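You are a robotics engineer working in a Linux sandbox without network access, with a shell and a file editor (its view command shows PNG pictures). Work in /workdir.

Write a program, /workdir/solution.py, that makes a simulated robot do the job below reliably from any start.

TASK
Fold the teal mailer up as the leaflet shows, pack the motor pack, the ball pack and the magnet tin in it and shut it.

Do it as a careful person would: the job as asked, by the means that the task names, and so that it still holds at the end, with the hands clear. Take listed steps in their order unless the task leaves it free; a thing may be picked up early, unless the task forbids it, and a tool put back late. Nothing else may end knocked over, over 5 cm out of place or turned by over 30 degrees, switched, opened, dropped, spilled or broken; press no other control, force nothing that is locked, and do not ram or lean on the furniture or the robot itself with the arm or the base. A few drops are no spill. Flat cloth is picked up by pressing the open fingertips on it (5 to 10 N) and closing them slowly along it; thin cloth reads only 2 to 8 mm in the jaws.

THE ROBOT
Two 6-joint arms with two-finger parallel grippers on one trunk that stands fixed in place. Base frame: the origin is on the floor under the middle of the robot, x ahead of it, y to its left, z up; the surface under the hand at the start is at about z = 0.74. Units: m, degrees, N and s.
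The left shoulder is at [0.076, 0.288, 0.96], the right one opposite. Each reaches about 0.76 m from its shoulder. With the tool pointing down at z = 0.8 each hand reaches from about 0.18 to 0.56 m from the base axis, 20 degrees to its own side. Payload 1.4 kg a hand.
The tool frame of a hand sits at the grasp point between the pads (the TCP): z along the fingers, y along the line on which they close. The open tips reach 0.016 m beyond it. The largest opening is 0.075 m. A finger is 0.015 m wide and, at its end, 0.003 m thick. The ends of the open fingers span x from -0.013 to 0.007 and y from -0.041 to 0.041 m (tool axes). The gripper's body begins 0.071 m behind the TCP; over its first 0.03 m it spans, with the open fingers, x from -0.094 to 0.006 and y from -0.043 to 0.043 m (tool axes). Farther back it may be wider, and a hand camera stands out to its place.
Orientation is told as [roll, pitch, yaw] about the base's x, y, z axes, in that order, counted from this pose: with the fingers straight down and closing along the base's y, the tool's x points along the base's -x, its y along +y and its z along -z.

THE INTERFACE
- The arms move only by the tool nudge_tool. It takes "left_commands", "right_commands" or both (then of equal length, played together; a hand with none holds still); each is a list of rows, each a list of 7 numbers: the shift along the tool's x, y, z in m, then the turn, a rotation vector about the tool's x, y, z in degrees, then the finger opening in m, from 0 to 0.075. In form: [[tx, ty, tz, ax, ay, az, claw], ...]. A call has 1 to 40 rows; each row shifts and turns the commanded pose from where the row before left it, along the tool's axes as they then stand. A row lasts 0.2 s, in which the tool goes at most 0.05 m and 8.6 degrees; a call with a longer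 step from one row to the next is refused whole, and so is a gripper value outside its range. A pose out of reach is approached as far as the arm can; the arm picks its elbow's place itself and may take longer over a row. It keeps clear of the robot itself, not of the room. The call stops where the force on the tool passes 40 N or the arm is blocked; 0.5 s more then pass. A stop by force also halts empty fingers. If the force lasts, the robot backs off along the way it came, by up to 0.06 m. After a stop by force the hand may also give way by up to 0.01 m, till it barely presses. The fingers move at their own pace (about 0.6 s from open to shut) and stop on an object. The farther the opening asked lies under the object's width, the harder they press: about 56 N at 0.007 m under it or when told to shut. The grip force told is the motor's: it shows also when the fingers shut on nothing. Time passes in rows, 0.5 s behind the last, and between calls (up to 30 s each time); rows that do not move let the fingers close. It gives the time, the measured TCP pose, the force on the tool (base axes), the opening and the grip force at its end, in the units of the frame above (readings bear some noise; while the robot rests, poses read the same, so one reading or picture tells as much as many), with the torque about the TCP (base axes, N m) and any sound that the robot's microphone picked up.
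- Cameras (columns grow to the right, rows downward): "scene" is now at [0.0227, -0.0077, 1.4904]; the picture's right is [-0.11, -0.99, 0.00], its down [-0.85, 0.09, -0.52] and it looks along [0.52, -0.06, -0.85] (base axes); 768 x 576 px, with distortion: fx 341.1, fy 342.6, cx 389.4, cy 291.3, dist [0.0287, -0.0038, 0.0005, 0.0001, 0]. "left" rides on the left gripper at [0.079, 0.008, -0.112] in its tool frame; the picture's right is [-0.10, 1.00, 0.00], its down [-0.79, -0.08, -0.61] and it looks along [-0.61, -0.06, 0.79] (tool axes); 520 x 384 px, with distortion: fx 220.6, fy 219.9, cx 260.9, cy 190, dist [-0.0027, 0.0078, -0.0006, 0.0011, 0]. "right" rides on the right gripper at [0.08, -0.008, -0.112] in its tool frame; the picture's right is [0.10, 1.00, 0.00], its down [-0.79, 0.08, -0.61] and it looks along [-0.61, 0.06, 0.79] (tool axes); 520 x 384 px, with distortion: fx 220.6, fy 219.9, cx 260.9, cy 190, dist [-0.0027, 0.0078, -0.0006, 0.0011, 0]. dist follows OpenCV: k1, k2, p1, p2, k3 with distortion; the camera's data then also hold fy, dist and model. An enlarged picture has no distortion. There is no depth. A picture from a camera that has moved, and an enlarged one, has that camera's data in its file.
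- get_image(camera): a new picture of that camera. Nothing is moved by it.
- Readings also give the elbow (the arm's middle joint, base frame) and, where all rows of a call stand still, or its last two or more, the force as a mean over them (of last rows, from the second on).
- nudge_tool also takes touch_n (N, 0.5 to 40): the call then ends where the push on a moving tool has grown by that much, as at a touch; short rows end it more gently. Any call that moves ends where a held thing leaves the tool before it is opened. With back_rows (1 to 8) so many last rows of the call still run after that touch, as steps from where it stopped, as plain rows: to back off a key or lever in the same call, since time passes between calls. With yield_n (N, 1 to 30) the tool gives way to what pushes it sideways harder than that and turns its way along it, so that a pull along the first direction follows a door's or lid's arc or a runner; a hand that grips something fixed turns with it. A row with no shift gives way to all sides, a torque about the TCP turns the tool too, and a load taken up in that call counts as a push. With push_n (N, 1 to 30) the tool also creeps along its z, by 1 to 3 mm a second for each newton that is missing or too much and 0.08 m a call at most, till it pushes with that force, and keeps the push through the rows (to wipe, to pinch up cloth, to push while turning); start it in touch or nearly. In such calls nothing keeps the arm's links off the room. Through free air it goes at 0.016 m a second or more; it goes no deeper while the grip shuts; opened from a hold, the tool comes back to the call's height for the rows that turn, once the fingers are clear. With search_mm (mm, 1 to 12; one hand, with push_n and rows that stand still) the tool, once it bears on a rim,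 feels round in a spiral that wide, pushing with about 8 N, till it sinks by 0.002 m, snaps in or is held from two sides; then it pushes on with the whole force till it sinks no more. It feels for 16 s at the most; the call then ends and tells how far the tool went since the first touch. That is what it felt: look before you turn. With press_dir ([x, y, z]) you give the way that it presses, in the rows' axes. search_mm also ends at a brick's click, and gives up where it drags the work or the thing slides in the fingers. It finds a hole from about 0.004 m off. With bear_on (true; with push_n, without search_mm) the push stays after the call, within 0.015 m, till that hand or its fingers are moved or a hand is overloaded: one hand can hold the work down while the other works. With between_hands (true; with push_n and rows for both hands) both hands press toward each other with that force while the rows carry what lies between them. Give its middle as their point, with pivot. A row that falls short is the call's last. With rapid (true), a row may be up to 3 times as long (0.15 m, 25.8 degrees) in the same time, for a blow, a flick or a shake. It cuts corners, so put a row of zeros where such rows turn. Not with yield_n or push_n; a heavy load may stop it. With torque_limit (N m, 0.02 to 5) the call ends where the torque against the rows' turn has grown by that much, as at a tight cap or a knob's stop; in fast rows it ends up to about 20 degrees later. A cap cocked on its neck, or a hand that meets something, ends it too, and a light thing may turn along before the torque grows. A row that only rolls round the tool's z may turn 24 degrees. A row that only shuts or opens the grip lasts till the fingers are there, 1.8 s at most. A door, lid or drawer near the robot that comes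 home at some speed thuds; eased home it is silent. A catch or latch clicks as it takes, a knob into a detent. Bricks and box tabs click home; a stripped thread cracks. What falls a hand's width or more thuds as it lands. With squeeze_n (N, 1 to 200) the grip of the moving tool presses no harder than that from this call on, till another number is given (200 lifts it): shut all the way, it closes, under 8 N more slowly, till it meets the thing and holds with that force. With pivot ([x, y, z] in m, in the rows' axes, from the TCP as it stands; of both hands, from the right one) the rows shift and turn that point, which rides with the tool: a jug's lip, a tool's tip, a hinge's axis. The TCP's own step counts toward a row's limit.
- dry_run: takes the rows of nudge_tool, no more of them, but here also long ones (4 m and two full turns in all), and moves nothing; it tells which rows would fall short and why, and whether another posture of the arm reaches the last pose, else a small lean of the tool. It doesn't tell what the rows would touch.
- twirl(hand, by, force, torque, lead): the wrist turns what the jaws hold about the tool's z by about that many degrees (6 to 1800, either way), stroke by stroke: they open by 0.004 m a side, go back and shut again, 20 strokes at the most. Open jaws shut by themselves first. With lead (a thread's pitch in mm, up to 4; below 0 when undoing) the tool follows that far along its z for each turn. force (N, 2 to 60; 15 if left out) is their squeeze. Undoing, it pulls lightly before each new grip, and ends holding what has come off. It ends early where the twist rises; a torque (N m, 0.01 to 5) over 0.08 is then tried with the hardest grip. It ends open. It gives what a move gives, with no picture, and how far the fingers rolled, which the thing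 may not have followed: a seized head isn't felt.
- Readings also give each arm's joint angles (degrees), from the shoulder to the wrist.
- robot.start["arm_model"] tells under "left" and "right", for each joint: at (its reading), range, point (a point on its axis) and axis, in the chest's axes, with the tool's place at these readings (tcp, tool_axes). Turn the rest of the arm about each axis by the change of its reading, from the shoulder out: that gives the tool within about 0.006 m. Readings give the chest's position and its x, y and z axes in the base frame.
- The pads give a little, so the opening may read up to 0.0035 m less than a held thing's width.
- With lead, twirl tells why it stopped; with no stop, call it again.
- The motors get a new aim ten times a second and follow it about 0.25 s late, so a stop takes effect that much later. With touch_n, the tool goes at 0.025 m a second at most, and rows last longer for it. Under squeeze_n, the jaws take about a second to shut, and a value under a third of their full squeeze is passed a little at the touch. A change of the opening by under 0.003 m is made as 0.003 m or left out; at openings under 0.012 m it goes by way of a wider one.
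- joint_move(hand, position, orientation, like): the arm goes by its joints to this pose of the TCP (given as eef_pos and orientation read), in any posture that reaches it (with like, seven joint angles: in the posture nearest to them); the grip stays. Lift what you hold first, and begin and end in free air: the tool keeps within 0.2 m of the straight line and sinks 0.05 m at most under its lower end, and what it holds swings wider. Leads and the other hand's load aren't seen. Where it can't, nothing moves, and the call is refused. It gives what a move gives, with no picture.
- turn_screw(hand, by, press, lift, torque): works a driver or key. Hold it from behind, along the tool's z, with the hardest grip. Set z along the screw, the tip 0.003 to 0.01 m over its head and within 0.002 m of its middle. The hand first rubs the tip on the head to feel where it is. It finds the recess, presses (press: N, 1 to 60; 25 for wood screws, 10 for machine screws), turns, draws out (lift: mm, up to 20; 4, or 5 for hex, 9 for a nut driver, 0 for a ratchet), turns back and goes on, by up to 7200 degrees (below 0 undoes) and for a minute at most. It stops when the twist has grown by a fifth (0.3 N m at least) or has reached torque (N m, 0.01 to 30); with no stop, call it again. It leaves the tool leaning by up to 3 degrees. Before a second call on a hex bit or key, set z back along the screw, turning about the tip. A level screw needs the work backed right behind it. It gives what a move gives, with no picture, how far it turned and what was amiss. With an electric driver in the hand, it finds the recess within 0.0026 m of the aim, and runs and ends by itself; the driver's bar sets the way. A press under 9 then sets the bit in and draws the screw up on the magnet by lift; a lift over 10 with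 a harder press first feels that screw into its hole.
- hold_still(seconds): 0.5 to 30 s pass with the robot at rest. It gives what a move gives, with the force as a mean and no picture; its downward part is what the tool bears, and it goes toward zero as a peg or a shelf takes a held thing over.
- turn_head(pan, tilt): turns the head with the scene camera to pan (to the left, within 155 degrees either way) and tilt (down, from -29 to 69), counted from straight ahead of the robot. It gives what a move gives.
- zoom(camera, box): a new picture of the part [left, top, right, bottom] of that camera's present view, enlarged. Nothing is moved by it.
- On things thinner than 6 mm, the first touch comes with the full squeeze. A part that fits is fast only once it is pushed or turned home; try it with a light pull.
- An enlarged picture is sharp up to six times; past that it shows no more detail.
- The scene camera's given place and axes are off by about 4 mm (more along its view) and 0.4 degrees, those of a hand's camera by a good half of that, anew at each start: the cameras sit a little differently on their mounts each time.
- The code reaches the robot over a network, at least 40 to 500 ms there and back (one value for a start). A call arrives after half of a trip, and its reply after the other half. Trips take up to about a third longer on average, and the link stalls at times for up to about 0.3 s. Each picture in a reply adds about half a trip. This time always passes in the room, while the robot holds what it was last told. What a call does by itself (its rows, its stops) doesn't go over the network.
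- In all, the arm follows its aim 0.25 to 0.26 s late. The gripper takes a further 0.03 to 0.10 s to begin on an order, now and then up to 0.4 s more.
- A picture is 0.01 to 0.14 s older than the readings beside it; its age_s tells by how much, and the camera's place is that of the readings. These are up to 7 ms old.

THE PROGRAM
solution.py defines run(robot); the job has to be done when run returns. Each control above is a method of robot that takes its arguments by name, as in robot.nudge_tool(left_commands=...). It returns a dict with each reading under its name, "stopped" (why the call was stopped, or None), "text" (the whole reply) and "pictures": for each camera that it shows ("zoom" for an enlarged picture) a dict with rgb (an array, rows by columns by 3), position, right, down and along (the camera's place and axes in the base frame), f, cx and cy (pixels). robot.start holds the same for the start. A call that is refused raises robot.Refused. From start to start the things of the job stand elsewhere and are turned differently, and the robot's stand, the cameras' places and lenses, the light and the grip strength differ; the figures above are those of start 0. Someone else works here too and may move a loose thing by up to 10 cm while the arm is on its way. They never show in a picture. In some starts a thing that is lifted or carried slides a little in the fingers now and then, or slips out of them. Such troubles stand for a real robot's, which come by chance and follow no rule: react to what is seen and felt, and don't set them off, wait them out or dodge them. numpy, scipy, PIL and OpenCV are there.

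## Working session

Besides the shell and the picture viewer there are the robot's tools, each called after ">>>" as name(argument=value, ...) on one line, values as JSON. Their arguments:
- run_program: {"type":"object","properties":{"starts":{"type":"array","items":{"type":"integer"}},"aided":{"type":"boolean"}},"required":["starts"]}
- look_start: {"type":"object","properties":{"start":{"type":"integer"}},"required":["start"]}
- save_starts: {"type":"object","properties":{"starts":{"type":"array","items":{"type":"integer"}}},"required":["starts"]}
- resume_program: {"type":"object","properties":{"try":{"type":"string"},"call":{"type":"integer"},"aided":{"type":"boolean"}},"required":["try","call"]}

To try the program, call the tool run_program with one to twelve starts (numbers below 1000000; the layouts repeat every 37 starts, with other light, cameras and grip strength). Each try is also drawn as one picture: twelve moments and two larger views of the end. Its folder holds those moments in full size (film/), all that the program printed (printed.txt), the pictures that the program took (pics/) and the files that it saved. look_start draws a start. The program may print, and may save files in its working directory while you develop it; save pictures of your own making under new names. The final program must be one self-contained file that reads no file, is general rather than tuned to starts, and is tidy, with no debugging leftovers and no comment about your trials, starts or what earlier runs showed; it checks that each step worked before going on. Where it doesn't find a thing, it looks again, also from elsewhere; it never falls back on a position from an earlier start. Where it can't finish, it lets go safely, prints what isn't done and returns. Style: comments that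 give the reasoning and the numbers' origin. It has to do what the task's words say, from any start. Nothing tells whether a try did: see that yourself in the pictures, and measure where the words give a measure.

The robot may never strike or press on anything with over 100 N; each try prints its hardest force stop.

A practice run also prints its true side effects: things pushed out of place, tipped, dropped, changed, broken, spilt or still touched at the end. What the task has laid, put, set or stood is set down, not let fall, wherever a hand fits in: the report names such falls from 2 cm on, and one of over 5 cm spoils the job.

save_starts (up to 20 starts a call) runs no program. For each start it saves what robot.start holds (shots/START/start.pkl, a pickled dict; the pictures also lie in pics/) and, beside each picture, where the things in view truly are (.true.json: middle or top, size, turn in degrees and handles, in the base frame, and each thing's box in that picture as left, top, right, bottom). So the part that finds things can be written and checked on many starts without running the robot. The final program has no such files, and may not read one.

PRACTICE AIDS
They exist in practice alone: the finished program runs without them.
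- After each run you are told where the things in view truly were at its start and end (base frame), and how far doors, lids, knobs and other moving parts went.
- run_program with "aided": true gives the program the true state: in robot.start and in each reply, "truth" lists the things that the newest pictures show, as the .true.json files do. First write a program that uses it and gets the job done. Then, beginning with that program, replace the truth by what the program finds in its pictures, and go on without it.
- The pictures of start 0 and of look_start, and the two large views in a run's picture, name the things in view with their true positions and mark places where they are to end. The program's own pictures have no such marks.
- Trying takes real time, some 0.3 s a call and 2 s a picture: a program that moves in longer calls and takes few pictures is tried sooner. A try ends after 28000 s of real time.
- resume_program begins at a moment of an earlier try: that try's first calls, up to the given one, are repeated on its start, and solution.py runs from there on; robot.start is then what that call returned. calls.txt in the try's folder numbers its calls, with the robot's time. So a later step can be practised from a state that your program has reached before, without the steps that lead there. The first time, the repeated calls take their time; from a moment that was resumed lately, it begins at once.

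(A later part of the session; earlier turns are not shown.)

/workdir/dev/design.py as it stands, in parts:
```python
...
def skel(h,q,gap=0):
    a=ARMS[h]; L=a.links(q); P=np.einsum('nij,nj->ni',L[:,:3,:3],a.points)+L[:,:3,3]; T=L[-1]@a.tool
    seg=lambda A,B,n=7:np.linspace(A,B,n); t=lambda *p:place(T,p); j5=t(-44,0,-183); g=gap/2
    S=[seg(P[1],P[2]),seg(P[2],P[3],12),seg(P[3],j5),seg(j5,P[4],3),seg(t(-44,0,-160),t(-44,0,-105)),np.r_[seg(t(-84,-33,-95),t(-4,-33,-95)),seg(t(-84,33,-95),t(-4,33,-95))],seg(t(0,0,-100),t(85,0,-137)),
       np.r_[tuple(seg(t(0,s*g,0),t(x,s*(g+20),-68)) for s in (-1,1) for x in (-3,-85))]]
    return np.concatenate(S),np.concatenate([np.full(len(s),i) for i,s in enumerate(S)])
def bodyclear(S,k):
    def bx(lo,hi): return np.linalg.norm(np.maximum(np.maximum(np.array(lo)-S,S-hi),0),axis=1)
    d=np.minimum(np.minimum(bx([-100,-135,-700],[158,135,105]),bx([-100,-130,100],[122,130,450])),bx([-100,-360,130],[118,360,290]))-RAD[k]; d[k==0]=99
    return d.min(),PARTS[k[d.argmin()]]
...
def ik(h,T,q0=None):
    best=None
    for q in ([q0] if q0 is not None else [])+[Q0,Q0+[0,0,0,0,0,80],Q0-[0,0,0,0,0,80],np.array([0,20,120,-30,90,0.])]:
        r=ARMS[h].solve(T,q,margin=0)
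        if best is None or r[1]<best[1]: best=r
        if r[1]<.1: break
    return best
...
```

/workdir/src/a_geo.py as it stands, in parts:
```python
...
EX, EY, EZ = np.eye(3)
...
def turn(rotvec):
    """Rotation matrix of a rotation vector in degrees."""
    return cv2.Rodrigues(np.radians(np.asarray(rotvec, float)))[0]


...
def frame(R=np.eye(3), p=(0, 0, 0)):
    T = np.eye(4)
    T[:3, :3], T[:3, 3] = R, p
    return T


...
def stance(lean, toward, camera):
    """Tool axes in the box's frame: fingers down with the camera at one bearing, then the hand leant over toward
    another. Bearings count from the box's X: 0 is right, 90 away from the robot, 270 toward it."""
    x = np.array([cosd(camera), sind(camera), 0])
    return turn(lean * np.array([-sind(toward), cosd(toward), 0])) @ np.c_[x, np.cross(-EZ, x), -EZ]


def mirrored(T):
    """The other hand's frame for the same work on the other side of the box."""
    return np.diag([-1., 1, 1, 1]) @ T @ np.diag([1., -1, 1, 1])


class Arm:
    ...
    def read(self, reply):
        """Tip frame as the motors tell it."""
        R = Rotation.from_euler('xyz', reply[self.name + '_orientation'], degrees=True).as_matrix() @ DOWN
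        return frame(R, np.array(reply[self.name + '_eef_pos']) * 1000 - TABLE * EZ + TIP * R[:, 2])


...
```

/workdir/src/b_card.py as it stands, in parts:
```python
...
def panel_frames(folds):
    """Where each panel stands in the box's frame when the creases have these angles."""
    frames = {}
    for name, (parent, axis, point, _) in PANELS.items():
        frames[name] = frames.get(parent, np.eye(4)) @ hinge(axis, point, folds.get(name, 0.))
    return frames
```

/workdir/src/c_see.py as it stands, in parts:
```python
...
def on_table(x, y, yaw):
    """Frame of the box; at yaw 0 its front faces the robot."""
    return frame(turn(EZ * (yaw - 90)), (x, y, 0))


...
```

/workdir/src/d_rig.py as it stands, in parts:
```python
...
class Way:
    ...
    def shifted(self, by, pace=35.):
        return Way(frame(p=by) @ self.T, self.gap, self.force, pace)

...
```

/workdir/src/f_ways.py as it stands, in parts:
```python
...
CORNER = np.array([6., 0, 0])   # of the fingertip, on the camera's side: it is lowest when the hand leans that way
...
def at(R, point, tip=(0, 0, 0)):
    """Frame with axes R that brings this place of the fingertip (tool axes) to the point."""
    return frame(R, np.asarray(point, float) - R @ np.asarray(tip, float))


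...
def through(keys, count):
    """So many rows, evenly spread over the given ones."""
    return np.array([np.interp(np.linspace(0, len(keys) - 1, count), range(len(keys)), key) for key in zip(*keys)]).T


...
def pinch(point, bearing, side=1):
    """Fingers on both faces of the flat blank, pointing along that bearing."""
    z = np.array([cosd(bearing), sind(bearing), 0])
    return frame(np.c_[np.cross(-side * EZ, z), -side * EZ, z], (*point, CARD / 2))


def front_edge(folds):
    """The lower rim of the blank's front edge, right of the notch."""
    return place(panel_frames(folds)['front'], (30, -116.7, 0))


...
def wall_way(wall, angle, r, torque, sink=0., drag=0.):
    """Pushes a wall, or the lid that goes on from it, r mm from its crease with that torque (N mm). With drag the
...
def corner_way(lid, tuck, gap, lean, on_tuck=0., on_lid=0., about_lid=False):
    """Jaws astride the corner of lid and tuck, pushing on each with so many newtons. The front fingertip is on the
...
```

```bash
cd /workdir; cat > /tmp/t.py <<'E'
exec(open('/workdir/dev/design.py').read())
def mm(h,B,Ts,gap=0):
    out=[];q0=None
    for T in Ts:
        T=mirrored(T) if h=='left' else T
        q,e=ik(h,B@T,q0); q0=q; lim=ARMS[h].limits; m=min(np.minimum(q-lim[:,0],lim[:,1]-q).min()-e,q[2]-10); out.append((m,bodyclear(*skel(h,q,gap))[0],q[2]))
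    o=np.array(out); return 'm%.0f b%.0f J3 %.0f'%(o[:,0].min(),o[:,1].min(),o[:,2].max())
for x,y in ((333,0),(333,-30),(333,-60),(345,0),(345,-30),(345,-50),(360,0),(360,-20),(368,0)):
    B=on_table(x,y,0); R=turn(EX*6)@stance(35,0,0)
    lift=[at(R,front_edge({'bottom':a}),(6,-6,-22)) for a in (7,20,40)]; lift=[frame(p=(0,-12,z))@lift[0] for z in (0,40)]+lift
    cat=[frame(p=(0,-4,z))@at(stance(35,0,0),front_edge({}),(6,-2,0)) for z in (0,40)]
    fr=[frame(p=-8*EY)@panel_frames({'bottom':b,'front':f})['front']@pinch((45,-82),132) for b,f in through([(55,0),(0,90)],7)]; fr.append(fr[0]@frame(p=-60*EZ))
    hold=[frame(p=z*EZ)@at(turn(-EX*14)@stance(30,0,0),(-15,98,3),CORNER) for z in (0,50)]
    back=[wall_way('back',a,224,0,22).shifted(12*EY+z*EZ).T for a,z in ((48,0),(48,35))]+[wall_way('back',122,202,0).T,wall_way('back',150,54,0).T]
    print(x,y,'catch',mm('right',B,cat),'| lift',mm('right',B,lift),'| front',mm('right',B,fr),'| hold',mm('left',B,hold,20),'| back',mm('right',B,back),'| wall',mm('right',B,[wall_way('front',a,54,0).T for a in (65,110,150)]))
for x in (375,380,385):
  for lean in (-14,-8,-2):
    B=on_table(x,0,0); s=corner_way(0,48,56,lean)
    print(x,lean,mm('right',B,[s.shifted((30,0,30)).T]),mm('right',B,[s.shifted(8*EZ).T]),mm('right',B,[corner_way(0,113,56,-14.5).T]))
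E
python3 /tmp/t.py
```

```text
333 0 catch m27 b5 J3 148 | lift m25 b-16 J3 150 | front m14 b-0 J3 161 | hold m32 b99 J3 64 | back m40 b53 J3 105 | wall m34 b22 J3 141
333 -30 catch m22 b9 J3 153 | lift m19 b-13 J3 156 | front m11 b-5 J3 164 | hold m30 b99 J3 56 | back m37 b64 J3 108 | wall m29 b32 J3 146
333 -60 catch m17 b8 J3 158 | lift m13 b-14 J3 162 | front m10 b-9 J3 165 | hold m25 b99 J3 45 | back m33 b75 J3 111 | wall m25 b39 J3 150
345 0 catch m29 b11 J3 146 | lift m26 b-9 J3 149 | front m15 b7 J3 160 | hold m29 b99 J3 59 | back m38 b56 J3 102 | wall m36 b26 J3 139
345 -30 catch m24 b19 J3 151 | lift m20 b-4 J3 154 | front m13 b5 J3 162 | hold m26 b99 J3 49 | back m36 b66 J3 105 | wall m31 b37 J3 144
345 -50 catch m21 b18 J3 154 | lift m17 b-5 J3 158 | front m12 b2 J3 163 | hold m22 b99 J3 41 | back m33 b74 J3 107 | wall m29 b45 J3 146
360 0 catch m31 b19 J3 144 | lift m28 b-0 J3 147 | front m17 b16 J3 158 | hold m24 b99 J3 50 | back m36 b59 J3 98 | wall m39 b31 J3 136
360 -20 catch m28 b27 J3 147 | lift m25 b8 J3 150 | front m16 b15 J3 159 | hold m21 b99 J3 43 | back m35 b66 J3 101 | wall m36 b39 J3 139
368 0 catch m33 b22 J3 142 | lift m30 b4 J3 145 | front m19 b21 J3 156 | hold m20 b99 J3 44 | back m35 b61 J3 96 | wall m40 b34 J3 135
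375 -14 m8 b99 J3 52 m14 b94 J3 54 m27 b89 J3 68
375 -8 m17 b88 J3 63 m23 b81 J3 64 m27 b89 J3 68
375 -2 m25 b80 J3 71 m31 b72 J3 73 m27 b89 J3 68
380 -14 m6 b99 J3 49 m13 b97 J3 51 m26 b92 J3 66
380 -8 m16 b90 J3 60 m22 b83 J3 62 m26 b92 J3 66
380 -2 m24 b81 J3 70 m30 b74 J3 71 m26 b92 J3 66
385 -14 m5 b99 J3 46 m11 b99 J3 48 m25 b95 J3 64
385 -8 m15 b93 J3 58 m21 b86 J3 59 m25 b95 J3 64
385 -2 m24 b83 J3 68 m30 b76 J3 69 m25 b95 J3 64
```

```bash
cd /workdir; ls; wc -l src/*.py dev/*.py; cat mk
```

```text
dev
mk
old
pics
runs
shots
solution.py
src
start0
   147 src/a_geo.py
    44 src/b_card.py
   160 src/c_see.py
   116 src/c_track.py
    70 src/c_u_things.py
   144 src/d_rig.py
    86 src/e_cal.py
   161 src/f_ways.py
   163 src/g_bench.py
   252 src/h_fold.py
   130 src/i_pack.py
    70 src/j_job.py
   107 dev/design.py
    88 dev/dev.py
    50 dev/dry.py
    10 dev/lib.py
    11 dev/mont.py
    30 dev/tt.py
  1839 total
#!/bin/bash
# mk [state file or -] [regex of the step to stop before]
cd /workdir; { cat src/[a-y]_*.py dev/dev.py; if [ -n "$1" ] && [ "$1" != - ]; then echo "STATE='$(cat $1)'"; else echo "STATE=None"; fi; echo "STOP='$2'"; } > solution.py; python3 -c "import ast;ast.parse(open('/workdir/solution.py').read())"
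```

```bash
cd /workdir; cat src/a_geo.py src/b_card.py src/d_rig.py
```

```text
import re
from collections import Counter, namedtuple

import cv2
import numpy as np
from scipy.ndimage import map_coordinates
from scipy.optimize import least_squares
from scipy.spatial.transform import Rotation

EX, EY, EZ = np.eye(3)
HANDS = ('left', 'right')
DOWN = np.diag([-1., 1., -1.])   # tool axes at roll = pitch = yaw = 0
TIP = 16.                        # the fingertips end this far beyond the TCP
TABLE = 740.                     # height of the table top in the base frame


def unit(v):
    v = np.asarray(v, float)
    return v / np.linalg.norm(v)


def sind(a):
    return np.sin(np.radians(a))


def cosd(a):
    return np.cos(np.radians(a))


def turn(rotvec):
    """Rotation matrix of a rotation vector in degrees."""
    return cv2.Rodrigues(np.radians(np.asarray(rotvec, float)))[0]


def rotvec(R):
    return np.degrees(Rotation.from_matrix(R).as_rotvec())


def frame(R=np.eye(3), p=(0, 0, 0)):
    T = np.eye(4)
    T[:3, :3], T[:3, 3] = R, p
    return T


def hinge(axis, point, angle):
    R = turn(np.asarray(axis, float) * angle)
    return frame(R, point - R @ point)


def twist(x):
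    """Frame of three shifts and a rotation vector."""
    return frame(turn(x[3:]), x[:3])


def inv(T):
    return frame(T[:3, :3].T, -T[:3, :3].T @ T[:3, 3])


def place(T, points):
    return np.asarray(points, float) @ T[:3, :3].T + T[:3, 3]


def between(A, B, t):
    return frame(turn(rotvec(B[:3, :3] @ A[:3, :3].T) * t) @ A[:3, :3], A[:3, 3] + (B[:3, 3] - A[:3, 3]) * t)


def apart(A, B):
    """Distance and angle between two frames."""
    return np.linalg.norm(B[:3, 3] - A[:3, 3]), np.linalg.norm(rotvec(B[:3, :3] @ A[:3, :3].T))


def stance(lean, toward, camera):
    """Tool axes in the box's frame: fingers down with the camera at one bearing, then the hand leant over toward
    another. Bearings count from the box's X: 0 is right, 90 away from the robot, 270 toward it."""
    x = np.array([cosd(camera), sind(camera), 0])
    return turn(lean * np.array([-sind(toward), cosd(toward), 0])) @ np.c_[x, np.cross(-EZ, x), -EZ]


def mirrored(T):
    """The other hand's frame for the same work on the other side of the box."""
    return np.diag([-1., 1, 1, 1]) @ T @ np.diag([1., -1, 1, 1])


class Arm:
    """Kinematics of one arm. Its frames are those of the fingertips, in mm, with z = 0 on the table."""
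    JOINTS = [0, 1, 3, 4, 5, 6]   # the third of the seven joints is fixed

    def __init__(self, start, name):
        model, chest = start['arm_model'][name], np.array(start['chest position']) * 1000 - TABLE * EZ
        self.name = name
        self.at = np.array(model['at'])[self.JOINTS]
        self.limits = np.array(model['range'])[self.JOINTS]
        self.points = np.array(model['point'])[self.JOINTS] * 1000 + chest
        self.axes = np.array([unit(model['axis'][j]) for j in self.JOINTS])
        R = Rotation.from_matrix(np.array(model['tool_axes']).T).as_matrix()
        self.tool = frame(R, np.array(model['tcp']) * 1000 + chest + TIP * R[:, 2])
        self.error = np.zeros(18)   # joint offsets, shoulder mount, camera mount

    def links(self, q, error=None):
        """Frames that carry each link from the model's posture to q; with error, as the arm truly stands."""
        T = np.eye(4)
        if error is not None:
            q = q + error[:6]
            T = frame(p=self.points[0]) @ twist(error[6:12]) @ frame(p=-self.points[0])
        out = []
        for axis, point, angle in zip(self.axes, self.points, q - self.at):
            T = T @ hinge(axis, point, angle)
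            out.append(T)
        return np.array(out)

    def tip(self, q, error=None):
        return self.links(q, error)[-1] @ self.tool

    def jacobian(self, q, error=None):
        """Tip frame, and its shift (mm) and turn (degrees) per degree of each joint."""
        L = self.links(q, error)
        T = L[-1] @ self.tool
        axes = np.einsum('nij,nj->ni', L[:, :3, :3], self.axes)
        points = np.einsum('nij,nj->ni', L[:, :3, :3], self.points) + L[:, :3, 3]
        return T, np.r_[np.radians(np.cross(axes, T[:3, 3] - points)).T, axes.T]

    def solve(self, goal, q, error=None, margin=1.):
        """Joint angles near q for a tip frame, and what is left of the way (mm; a degree counts as 3)."""
        weight = np.array([1, 1, 1, 3, 3, 3.])
        for _ in range(40):
            T, J = self.jacobian(q, error)
            miss = np.r_[goal[:3, 3] - T[:3, 3], rotvec(goal[:3, :3] @ T[:3, :3].T)] * weight
            if np.linalg.norm(miss) < .05:
                break
            J = J * weight[:, None]
            step = np.linalg.solve(J.T @ J + .02 * np.eye(6), J.T @ miss)
            q = np.clip(q + step * min(1, 20 / np.abs(step).max()), self.limits[:, 0] + margin, self.limits[:, 1] - margin)
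        return q, np.linalg.norm(miss)

    def joints(self, reply):
        return np.array(reply[self.name + '_joint angles'])[self.JOINTS]

    def read(self, reply):
        """Tip frame as the motors tell it."""
        R = Rotation.from_euler('xyz', reply[self.name + '_orientation'], degrees=True).as_matrix() @ DOWN
        return frame(R, np.array(reply[self.name + '_eef_pos']) * 1000 - TABLE * EZ + TIP * R[:, 2])


def row(A, B, gap):
    """The nudge_tool row that takes the commanded tip frame from A to B."""
    D = frame(p=TIP * EZ) @ inv(A) @ B @ frame(p=-TIP * EZ)
    return [*(D[:3, 3] / 1000).tolist(), *rotvec(D[:3, :3]).tolist(), float(np.clip(gap / 1000, 0, .075))]


# The blank, measured flat in pictures of it: mm from the middle of its bottom, X to the right, Y away from the
# robot. Each panel has its parent, the axis and a point of its crease, and its outline; a fold upward is positive.
# Bottom and back wall both count their angle from the table, about the crease between them.
CARD = 3.


def both_sides(half):
    return half + [(-x, y) for x, y in reversed(half) if x]


def blank_panels():
    ear = [(95, 57.4), (140.6, 57.4), (144.6, 61), (144.6, 98.6), (120.2, 113), (95, 114.4)]
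    wing = [(86.4, 120), (96, 121.2), (104.8, 124.8), (113.4, 130.6), (121, 138), (131, 150.4), (140.5, 164.5),
            (140.5, 195.4), (86.4, 214.9)]
    notch = [(0, -105.8), (6.2, -107.4), (9.8, -111.4), (11.4, -116.7)]
    tuck = [(82, 222), (82, 256.5), (80.6, 264.2), (76, 271.2), (68.6, 276.3), (60, 278)]
    panels = {'bottom': (None, -EX, (0, 54), both_sides([(98.3, -54), (98.3, 54)])),
              'front': ('bottom', -EX, (0, -54), both_sides(notch + [(95, -116.7), (95, -54)])),
              'back': (None, EX, (0, 54), both_sides([(95, 54), (95, 117)])),
              'lid': ('back', EX, (0, 117), both_sides([(87, 117), (87, 222)])),
              'tuck': ('lid', EX, (0, 222), both_sides(tuck))}
    for side, s in (('left', -1), ('right', 1)):
        for name, parent, x, outline in (
                ('front ear', 'front', 95, [(x, -y) for x, y in ear]), ('back ear', 'back', 95, ear),
                ('wing', 'lid', 86.4, wing),
                ('outer', 'bottom', 98.3, [(98.3, -55.3), (161.4, -55.3), (161.4, 55.3), (98.3, 55.3)]),
                ('top', side + ' outer', 161.4, [(161.4, -51.5), (168.1, -51.3), (168.1, 51.3), (161.4, 51.5)]),
                ('inner', side + ' top', 168.1, [(168.1, -51.3), (228.7, -47.8), (228.7, 47.8), (168.1, 51.3)])):
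            panels[f'{side} {name}'] = (parent, -s * EY, (s * x, 0), [(s * u, v) for u, v in outline])
    return {name: (parent, axis, np.array([*point, CARD / 2]), np.array(outline, float))
            for name, (parent, axis, point, outline) in panels.items()}


PANELS = blank_panels()


def panel_frames(folds):
    """Where each panel stands in the box's frame when the creases have these angles."""
    frames = {}
    for name, (parent, axis, point, _) in PANELS.items():
        frames[name] = frames.get(parent, np.eye(4)) @ hinge(axis, point, folds.get(name, 0.))
    return frames


class Trouble(Exception):
    """A step went wrong."""


class Way:
    """A frame for the fingertips to reach, the opening there (mm), the force they are to exert (N), the mm per row."""

    def __init__(self, T, gap=0., force=(0, 0, 0), pace=35.):
        self.T, self.gap, self.force, self.pace = T, gap, np.array(force, float), pace

    def shifted(self, by, pace=35.):
        return Way(frame(p=by) @ self.T, self.gap, self.force, pace)

    def seen_from(self, box, mirror=False):
        T, force = (mirrored(self.T), self.force * [-1, 1, 1]) if mirror else (self.T, self.force)
        return Way(box @ T, self.gap, box[:3, :3] @ force, self.pace)


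class Rig:
    """Moves the arms in true table coordinates, and keeps track of what the robot was told."""
    STIFFNESS = np.array([4.5, 6., 4.5, .27, .27, .2])   # N m per degree between a joint's aim and its place
    FRICTION = np.array([1., 1., 1., .06, .06, .06])     # N m
    FLEX = .1                                            # mm per N that the links bend, unseen by the motors
    SEEDS = np.array([[20, 40, 80, 40, 90, 0], [20, 40, 80, 40, 90, 80], [20, 40, 80, 40, 90, -80], [0, 20, 130, -40, 70, 0.]])

    def __init__(self, robot):
        self.robot, self.reply = robot, robot.start
        self.arms = {hand: Arm(robot.start, hand) for hand in HANDS}
        self.mount = {hand: inv(self.arms[hand].read(self.reply)) @ View(robot.start['pictures'][hand]).told for hand in HANDS}
        self.sent, self.posture, self.goal = {}, {}, {}
        for hand in HANDS:
            self.adopt(hand, self.opening(hand))

    def joints(self, hand):
        """The joint angles now; the pose reading is finer than the rounded angles."""
        arm = self.arms[hand]
        return arm.solve(arm.read(self.reply), arm.joints(self.reply), margin=-2)[0]

    def where(self, hand):
        return self.arms[hand].tip(self.joints(hand), self.arms[hand].error)

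    def opening(self, hand):
        return self.reply[hand + '_opening'] * 1000

    def load(self, hand):
        return np.array(self.reply[hand + '_wrist_force'])

    def felt(self, hand):
        """The force that the fingertips exert, from how far each joint lags its aim. Across the tool it is good to
        half a newton, as the wrist has little friction; along the tool only to some newtons."""
        arm, q = self.arms[hand], self.joints(hand)
        torque = (arm.solve(self.sent[hand], q, margin=-2)[0] - q) * self.STIFFNESS
        lever = np.degrees(arm.jacobian(q)[1][:3].T) / 1000
        return np.linalg.lstsq(lever / self.FRICTION[:, None], torque / self.FRICTION, rcond=None)[0]

    def adopt(self, hand, gap, anew=True):
        """Goes on from where the hand is; after a stop the robot, too, aims anew at that."""
        self.posture[hand], self.goal[hand] = self.joints(hand), Way(self.where(hand), gap)
        if anew:
            self.sent[hand] = self.arms[hand].read(self.reply)

    def reach(self, hand, T):
        """Joint angles that bring the fingertips to T, or None."""
        arm = self.arms[hand]
        for seed in [self.posture[hand], *self.SEEDS]:
            q, miss = arm.solve(T, seed, arm.error)
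            if miss < .5:
                return q
        return None

    def comfort(self, hand, T):
        """Degrees that the joint nearest to its limit has left at T; the elbow is not to be near straight or shut."""
        q, limits = self.reach(hand, T), self.arms[hand].limits
        return -99 if q is None else min(*(q - limits[:, 0]), *(limits[:, 1] - q), 160 - q[2], q[2] - 20)

    def track(self, hand, ways):
        """Commanded frames and openings, row by row: the tips go straight while the wrist turns joint by joint."""
        arm, out = self.arms[hand], []
        for way in ways:
            last, q0, q1 = self.goal[hand], self.posture[hand], self.reach(hand, way.T)
            if q1 is None:
                raise Trouble(f'the {hand} hand cannot reach {way.T[:3, 3].round()}')
            p0, p1 = arm.tip(q0, arm.error)[:3, 3], way.T[:3, 3]
            count = int(max(np.linalg.norm(p1 - p0) / way.pace, np.abs(q1 - q0).max() / 8, apart(last.T, way.T)[1] / 7.5) - 1e-3) + 1
            for t in np.arange(1, count + 1) / count:
                q, force = q0 + (q1 - q0) * t, last.force + (way.force - last.force) * t
                T = frame(arm.tip(q, arm.error)[:3, :3], p0 + (p1 - p0) * t + self.FLEX * force)
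                q = arm.solve(T, q, arm.error)[0]
                torque = np.degrees(arm.jacobian(q)[1][:3].T @ force) / 1000
                out.append((arm.tip(q + torque / self.STIFFNESS), way.gap))
            self.goal[hand], self.posture[hand] = way, q1
        return out

    def rows(self, steps):
        """The rows for these steps, cut to the robot's limits; each with the number of its step."""
        rows, sent = [], dict(self.sent)
        for number, step in enumerate(steps):
            whole = np.array([row(sent[hand], T, gap) for hand, (T, gap) in step.items()])
            parts = int(max(np.linalg.norm(whole[:, :3], axis=1).max() / .047, np.linalg.norm(whole[:, 3:6], axis=1).max() / 8.4)) + 1
            for k in range(parts):
                rows.append((number, {hand: row(between(sent[hand], T, k / parts), between(sent[hand], T, (k + 1) / parts), gap)
                                      for hand, (T, gap) in step.items()}))
            sent.update({hand: T for hand, (T, _) in step.items()})
        return rows

    def move(self, plans, carrying=False, **options):
        """Plays lists of ways, one for each hand that is to move."""
        gaps = {hand: self.goal[hand].gap for hand in plans}
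        tracks = {hand: self.track(hand, ways) for hand, ways in plans.items()}
        steps = [{hand: track[min(i, len(track) - 1)] for hand, track in tracks.items()} for i in range(max(map(len, tracks.values())))]
        rows = self.rows(steps)
        while rows:
            self.reply = self.robot.nudge_tool(**{hand + '_commands': [r[hand] for _, r in rows[:40]] for hand in plans}, **options)
            stop = re.search(r'stopped in row (\d+)', self.reply['text'])
            if stop and 'left the tool' in self.reply['text'] and not carrying:
                # Card that slides out from between the fingers counts as a lost thing; the move just goes on.
                self.sent.update({hand: self.arms[hand].read(self.reply) for hand in plans})
                steps = steps[rows[min(int(stop.group(1)), len(rows)) - 1][0]:]
                rows = self.rows(steps)
            elif self.reply['stopped'] or 'out of reach' in self.reply['text']:
                for hand in plans:
                    self.adopt(hand, min(gaps[hand], self.goal[hand].gap))
                raise Trouble(self.reply['stopped'] or 'a pose was out of reach')
            else:
                rows = rows[40:]
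        self.sent.update({hand: T for hand, (T, _) in steps[-1].items()})

    def jaws(self, hand, gap, squeeze=200):
        """Sets the opening, with the hand at rest."""
        self.move({hand: [Way(self.goal[hand].T, gap, self.goal[hand].force)]}, squeeze_n=squeeze)

    def jump(self, hand, T):
        """Lets the robot find its own way to T through free air; this also pins down its commanded pose anew."""
        q = self.reach(hand, T)
        told = self.arms[hand].tip(q)
        self.reply = self.robot.joint_move(
            hand=hand, position=((told[:3, 3] - TIP * told[:3, 2] + TABLE * EZ) / 1000).tolist(),
            orientation=Rotation.from_matrix(told[:3, :3] @ DOWN).as_euler('xyz', degrees=True).tolist())
        self.sent[hand], self.posture[hand], self.goal[hand] = told, q, Way(T, self.goal[hand].gap)

    def rest(self, seconds=.5):
        self.reply = self.robot.hold_still(seconds=seconds)
```

```bash
cd /workdir; cat src/f_ways.py src/g_bench.py
```

```text
# Ways are written in the box's frame for the right hand; the left one mirrors them. The stances were chosen with the
# arm's model, so that fingers, gripper, camera and wrist clear the card and the joints stay off their limits.
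CORNER = np.array([6., 0, 0])   # of the fingertip, on the camera's side: it is lowest when the hand leans that way


def thickness(depth):
    """Of one finger, this far from its tip."""
    return np.interp(depth, [0, 26, 71], [1.9, 6.5, 24])


def finger_points():
    """The edges of one finger near its end, in tool axes with its inner face at y = 0."""
    depth = np.arange(0, 60.)
    return np.concatenate([np.c_[x + 0 * depth, y + 0 * depth, -depth] for x in (6, -5 - .95 * depth) for y in (0, thickness(depth))])


FINGER = finger_points()


def at(R, point, tip=(0, 0, 0)):
    """Frame with axes R that brings this place of the fingertip (tool axes) to the point."""
    return frame(R, np.asarray(point, float) - R @ np.asarray(tip, float))


def leaning(x, y, camera):
    """The stance in which the hand leans by so many degrees toward the box's X and Y."""
    return stance(np.hypot(x, y), np.degrees(np.arctan2(y, x)), camera)


def keyed(keys, angle):
    """The stance at this angle of a crease, from rows of an angle and the three numbers of leaning()."""
    keys = np.array(keys, float)
    return leaning(*[np.interp(angle, keys[:, 0], keys[:, i]) for i in (1, 2, 3)])


def through(keys, count):
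    """So many rows, evenly spread over the given ones."""
    return np.array([np.interp(np.linspace(0, len(keys) - 1, count), range(len(keys)), key) for key in zip(*keys)]).T


def ramp(T, gap, first, last, rows=4):
    """Ways that stay at T while the force changes."""
    return [Way(T, gap, force) for force in np.linspace(first, last, rows + 1)[1:]]


def pressing(T, force, gap=0., high=50):
    """Down onto T. The tips touch before the force grows, or the soft wrist would swing them aside."""
    return [Way(frame(p=z * EZ) @ T, gap, pace=pace) for z, pace in ((high, 35), (6, 20), (-2, 4))] + ramp(T, gap, -4 * EZ, -force * EZ, 5)


def lifting(T, force, gap=0., high=50):
    return ramp(T, gap, -force * EZ, 0 * EZ, 3) + [Way(frame(p=z * EZ) @ T, gap, pace=pace) for z, pace in ((6, 4), (high, 35))]


def withdrawn(way, by):
    return Way(way.T @ frame(p=-by * EZ), way.gap)


def behind(folds, name, R, point, sink=0.):
    """The frame at which the shut fingers just touch a panel's outer face, their tips by that point of it or lower."""
    F = panel_frames(folds)[name]
    T = frame(R, place(F, (*point, 0)) - sink * EZ)
    local = place(inv(F) @ T, np.r_[FINGER, FINGER * [1, -1, 1]])
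    return frame(p=-F[:3, 2] * local[in_panel(name, local), 2].max()) @ T


def pushing(folds, name, angle, R, point, force, clear=0.):
    """Pushes on the outer face of a panel that stands at this angle, or stays clear of it by so much."""
    folds = {**folds, name: angle}
    normal = panel_frames(folds)[name][:3, 2]
    return Way(frame(p=-clear * normal) @ behind(folds, name, R, point), force=force * normal, pace=12)


def pinch(point, bearing, side=1):
    """Fingers on both faces of the flat blank, pointing along that bearing."""
    z = np.array([cosd(bearing), sind(bearing), 0])
    return frame(np.c_[np.cross(-side * EZ, z), -side * EZ, z], (*point, CARD / 2))


def front_edge(folds):
    """The lower rim of the blank's front edge, right of the notch."""
    return place(panel_frames(folds)['front'], (30, -116.7, 0))


WALL_STANCES = {'front': [(70, 33, -2, 0), (110, 28, -10, -10), (150, 20, -20, -20)],
                'back': [(45, 52, -14, 0), (80, 45, -8, 0), (122, 38, 15, 0), (130, 33, 16, -5), (152, 20, 14, -15)]}


def wall_way(wall, angle, r, torque, sink=0., drag=0.):
    """Pushes a wall, or the lid that goes on from it, r mm from its crease with that torque (N mm). With drag the
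    push is turned downward, so that friction on the table takes it and the blank does not slide."""
    push = torque / r
    folds = {wall: angle, 'lid': push * max(r - 63, 0) / 23}   # the lid's fresh crease gives a degree for 23 N mm
    name = wall if r < 63 else 'lid' if r < 168 else 'tuck'
    normal = panel_frames(folds)[name][:3, 2]
    way = unit(normal - drag * EZ)
    T = behind(folds, name, keyed(WALL_STANCES[wall], angle), (35, -54 - r) if wall == 'front' else (15, 54 + r), sink)
    return Way(T, force=push * way / (way @ normal), pace=20)


# The back ear starts out behind the wall, under the wing: the hand swings it out with its camera turned away.
EAR_STANCES = {'front': [(-28, 45, -9, 0), (90, 47, -13, 0), (120, 45, -5, 0), (148, 35, 10, 8)],
               'behind': [(-30, 52, -10, -90), (30, 50, -20, -100), (60, 46, -28, -112), (105, 44, -36, -120)],
               'back': [(30, 50, -30, 10), (60, 42, -27, 2), (90, 32, -25, 0), (120, 32, -22, 0), (148, 35, -26, -4)]}
SIDE_STANCES = [(0, 52, -8, 275), (45, 50, -10, 272), (90, 35, -18, 270), (130, 22, -24, 270), (180, 8, -28, 270), (215, 0, -33, 270)]
OUTSIDE = 99.8   # X of a standing side wall's outer face


def side_way(angle):
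    """Rolls the side flap till its three creases add up to this angle: the outer wall first, then the two creases
    of the top share the rest. From 180 degrees on the open jaws are astride the wall and draw the flap in."""
    outer = min(90., angle - min(angle, 15) * .9)
    folds = {'right outer': outer, 'right top': (angle - outer) / 2, 'right inner': (angle - outer) / 2}
    R, F = keyed(SIDE_STANCES, angle), panel_frames(folds)['right inner']
    force = np.interp(angle, [0, 25, 100, 125, 180, 230, 270], [.5, 1.8, 1.8, 4, 4, 3, 0]) * F[:3, 2]
    if angle <= 180:
        gap = np.interp(angle, [120, 170], [0, 62])
        return Way(behind(folds, 'right inner', R, (212, -6)) @ frame(p=gap / 2 * np.sign(R[0, 1]) * EY), gap, force, pace=10)
    inner, outer = place(F, (212, -6, 0)), OUTSIDE + np.interp(angle, [180, 195, 225], [10, 8, 0])
    return Way(frame(R, ((outer + inner[0]) / 2, -6, inner[2] + 2)), outer - inner[0], force * [0, 0, 1], pace=6)


def astride(gap, z):
    """Jaws astride the side wall, the outer fingertip on its outer face."""
    return Way(frame(keyed(SIDE_STANCES, 270), (OUTSIDE - gap / 2, -6, z)), gap, pace=6)


ON_TUCK, ON_LID = (10, 222 + 40, 0), (10, 222 - 32, 0)   # where the two fingertips bear while the lid is shut


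def corner_way(lid, tuck, gap, lean, on_tuck=0., on_lid=0., about_lid=False):
    """Jaws astride the corner of lid and tuck, pushing on each with so many newtons. The front fingertip is on the
    tuck, or the rear one on the lid."""
    F = panel_frames({'back': 90, 'lid': lid, 'tuck': tuck})
    R = turn(EX * lean) @ stance(38, 0, 0)
    T = at(R, place(F['lid'], ON_LID), (6, -gap / 2, 0)) if about_lid else at(R, place(F['tuck'], ON_TUCK), (6, gap / 2, 0))
    return Way(T, gap, on_tuck * F['tuck'][:3, 2] + on_lid * F['lid'][:3, 2], pace=5)


def corner_grip(tuck):
    """The opening, and the lean at an upright lid, with which both fingertips touch."""
    F = panel_frames({'back': 90, 'tuck': tuck})
    span = place(F['tuck'], ON_TUCK) - place(F['lid'], ON_LID)
    return np.linalg.norm(span), np.degrees(np.arctan2(-span[2], -span[1]))


# Balls that cover the hand from the middle of the fingers up, in tool axes from the tips: x, y, z, radius.
HAND = np.array([(-12, y, -42, 16) for y in (-30, 30)] + [(x, y, -92, 18) for x in (-80, -44, -8) for y in (-32, 32)]
                + [(40, 0, -118, 12), (85, 0, -137, 26), (-44, 0, -140, 34), (-44, 0, -190, 44)], float)
ROBOT = [(np.eye(4), (-100, -135, -700), (158, 135, 105)), (np.eye(4), (-100, -360, 130), (122, 360, 450))]   # trunk, shoulders


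def clearance(T, blocks):
    """How far the hand at T stays from blocks, each given by a frame and two corners."""
    gaps = []
    for F, low, high in blocks:
        local = place(inv(F) @ T, HAND[:, :3])
        gaps.append(np.linalg.norm(local - np.clip(local, low, high), axis=1) - HAND[:, 3])
    return np.min(gaps)


OTHER = {'left': 'right', 'right': 'left'}
IDLE = frame(stance(25, 0, 300), (270, -10, 190))   # beside the box, where the hand hides none of it
FRONT_GRIP = pinch((45, -82), 125)                  # halfway up the front wall


class Bench:
    """What is known of the mailer, how that is kept up to date, and the holds on it."""

    def __init__(self, robot):
        self.rig = Rig(robot)
        self.eyes = Eyes(self.rig)
        self.box = BENCH
        self.folds = {name: 0. for name in PANELS}
        self.latched = set()   # sides whose tabs are home
        self.presser = None    # the hand that presses the blank on the table
        self.holder = None     # the hand that pinches the front wall
        self.table_edge = self.far_limit = None

    def go(self, plans, base=None, **options):
        """Moves the hands along ways in the box's frame."""
        base = self.box if base is None else base
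        self.rig.move({hand: [way.seen_from(base, hand == 'left') for way in ways] for hand, ways in plans.items()}, **options)

    def own(self, hand, T):
        """A frame on the table as that hand's ways have it: in the box's frame, mirrored for the left one."""
        T = inv(self.box) @ T
        return mirrored(T) if hand == 'left' else T

    def folds_for(self, hand):
        """The folds as that hand's ways have them: its own side is called right."""
        return {**self.folds, **{name.replace(hand, 'right'): angle for name, angle in self.folds.items() if hand in name}}

    def idle(self, *hands):
        self.go({hand: [Way(IDLE)] for hand in hands})

    def park(self):
        self.go({hand: [Way(PARKED)] for hand in HANDS}, base=BENCH)

    def card_points(self):
        frames = self.box @ np.array(list(panel_frames(self.folds).values()))
        return np.einsum('nij,nj->ni', frames[OWNER, :3, :3], RIM[:, 0]) + frames[OWNER, :3, 3]

    def find_flat(self):
        """Finds the flat blank wherever it lies, and adds the view to the calibration."""
        self.box, score = find_card(self.eyes.whole('scene'), {}, (400, 0), range(-180, 180, 3))
        self.eyes.blanks.append(table_pose(self.box))
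        if score < .6 or not self.eyes.note(self.eyes.close_up(self.card_points()), (20, 14, 8, 5, 3, 2, 2)):
            self.eyes.blanks.pop()
            raise Trouble('the flat mailer is not to be seen')
        self.eyes.adjust()
        self.box = on_table(*self.eyes.blanks[-1])

    def calibrate(self):
        """The arms stand degrees off their readings, so both hand cameras look at the blank from many postures."""
        for hand in HANDS:
            self.rig.jump(hand, Way(PARKED).seen_from(BENCH, hand == 'left').T)
        self.find_flat()
        for angles, point in SURVEY:
            self.go({hand: [Way(frame(stance(*angles), point), 75)] for hand in HANDS}, base=BENCH)
            self.rig.rest()
            for hand in HANDS:
                self.eyes.note(self.eyes.whole(hand), (30, 30, 20, 20, 12, 8, 5, 3, 2, 2))
        self.park()
        sizes = self.eyes.adjust()
        self.box = on_table(*self.eyes.blanks[-1])
        self.table_edge, self.far_limit = table_limits(self.eyes.whole('scene'), self.box)
        return sizes

    def loose(self):
        """The creases that can still move."""
        flat = self.folds['back'] < 20
        return [name for name in PANELS if name != ('back' if flat else 'bottom')
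                and (name.split()[0] not in self.latched or 'wing' in name)]

    def fitted(self, edges, box, unsure):
        """The best fit near a guess; unsure gives the ranges of the creases that may be anywhere."""
        spreads = {name: 1. if name.endswith(('top', 'inner')) else 4. for name in self.loose()}
        fits = []
        for reaches in ((16, 12, 8, 5), ())[:1 + bool(unsure)]:   # either the place or the angles are settled first
            pose, folds = edges.fit(box, self.folds, spreads, reaches)
            for name, (low, high) in unsure.items():
                folds[name] = edges.scan(pose, folds, name, low, high)
            pose, folds = edges.fit(pose, folds, spreads, (8, 6, 4, 2, 2))
            found, due = edges.support(pose, folds)
            fits.append((found - .5 * max(due, 100), pose, folds))
        return max(fits, key=lambda fit: fit[0])

    def look(self, unsure={}):
        """Measures the box's place and its folds; the hands may hide part of it."""
        edges = Edges(self.eyes.close_up(self.card_points()))
        score, box, folds = self.fitted(edges, self.box, unsure)
        if score < 0:
            raise Trouble('the mailer is not as it was expected')
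        self.box, self.folds = box, folds
        return edges

    def look_anew(self):
        """With the hands parked: finds the box wherever it is, with any crease at any angle."""
        view = self.eyes.whole('scene')
        for _ in range(2):   # the silhouette of what stands up changes with the place
            x, y, yaw = table_pose(self.box)
            self.box, _ = find_card(view, self.folds, (x, y), np.arange(yaw - 45, yaw + 46, 3))
        self.look({name: (-40 if 'ear' in name else -6, 112) for name in self.loose()})

    def press_on(self, R, point):
        """The left hand's open fingertips hold the blank down, with as much force as the arm gives steadily."""
        if self.presser:
            return
        T = at(R, (*point, CARD), CORNER)
        self.presser = 'left'
        self.go({'left': [Way(frame(p=120 * EZ) @ T, 20)] + pressing(T, 10, 20)})
        T = frame(p=-self.rig.FLEX * self.rig.felt('left')[2] * EZ) @ self.own('left', self.rig.where('left'))
        self.go({'left': ramp(T, 20, -12 * EZ, -19 * EZ)})

    def hold_front(self, hand, target=None):
        """That hand pinches the front wall, takes the box to the target, and presses it on the table."""
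        if self.holder != hand:
            self.let_go()
            self.look()
            T = panel_frames(self.folds)['front'] @ FRONT_GRIP
            self.holder = hand
            self.go({hand: [withdrawn(Way(T, 24), 60), Way(T, 24, pace=15), Way(T, 0)]})
            if not 1 < self.rig.opening(hand) < 6:
                raise Trouble('the front wall is not between the fingers')
            if target is not None:
                self.box = target
                self.go({hand: [Way(frame(p=.5 * EZ) @ panel_frames(self.folds)['front'] @ FRONT_GRIP, pace=8)]})
            self.folds['front'] = 90.
            T = panel_frames(self.folds)['front'] @ FRONT_GRIP
            self.go({hand: [Way(T)] + ramp(T, 0, 0 * EZ, -12 * EZ)})
            self.look()

    def let_go(self):
        """Ends whatever hold there is, and takes that hand aside."""
        if self.presser:
            goal = self.rig.goal[self.presser]
            self.rig.move({self.presser: lifting(goal.T, -goal.force[2], goal.gap, 120)})
            self.idle(self.presser)
        if self.holder:
            self.rig.move({self.holder: [Way(self.rig.where(self.holder))]})
            self.rig.jaws(self.holder, 24)
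            self.rig.move({self.holder: [withdrawn(self.rig.goal[self.holder], 60)]})
            self.idle(self.holder)
        self.presser = self.holder = None

    def clear_hands(self):
        """Backs both hands out of whatever they were at, and parks them."""
        self.presser = self.holder = None
        for hand in HANDS:
            squeezing = self.rig.reply[hand + '_grasp_force'] > 1 and self.rig.opening(hand) > 1
            gap = min(self.rig.opening(hand) + 18 * squeezing, 75)
            self.rig.adopt(hand, self.rig.goal[hand].gap, anew=False)
            self.rig.jaws(hand, gap)
            T = self.own(hand, self.rig.goal[hand].T)
            if T[0, 3] < 260 or T[2, 3] < 120:
                out = withdrawn(Way(T, gap), 80 if T[2, 3] < 170 else 30)
                x, y, z = out.T[:3, 3]
                self.go({hand: [out, Way(frame(T[:3, :3], (max(x, 240), y, max(z, 110))), gap)]})
        self.park()
        for hand in HANDS:
            self.rig.jump(hand, self.rig.goal[hand].T)
```

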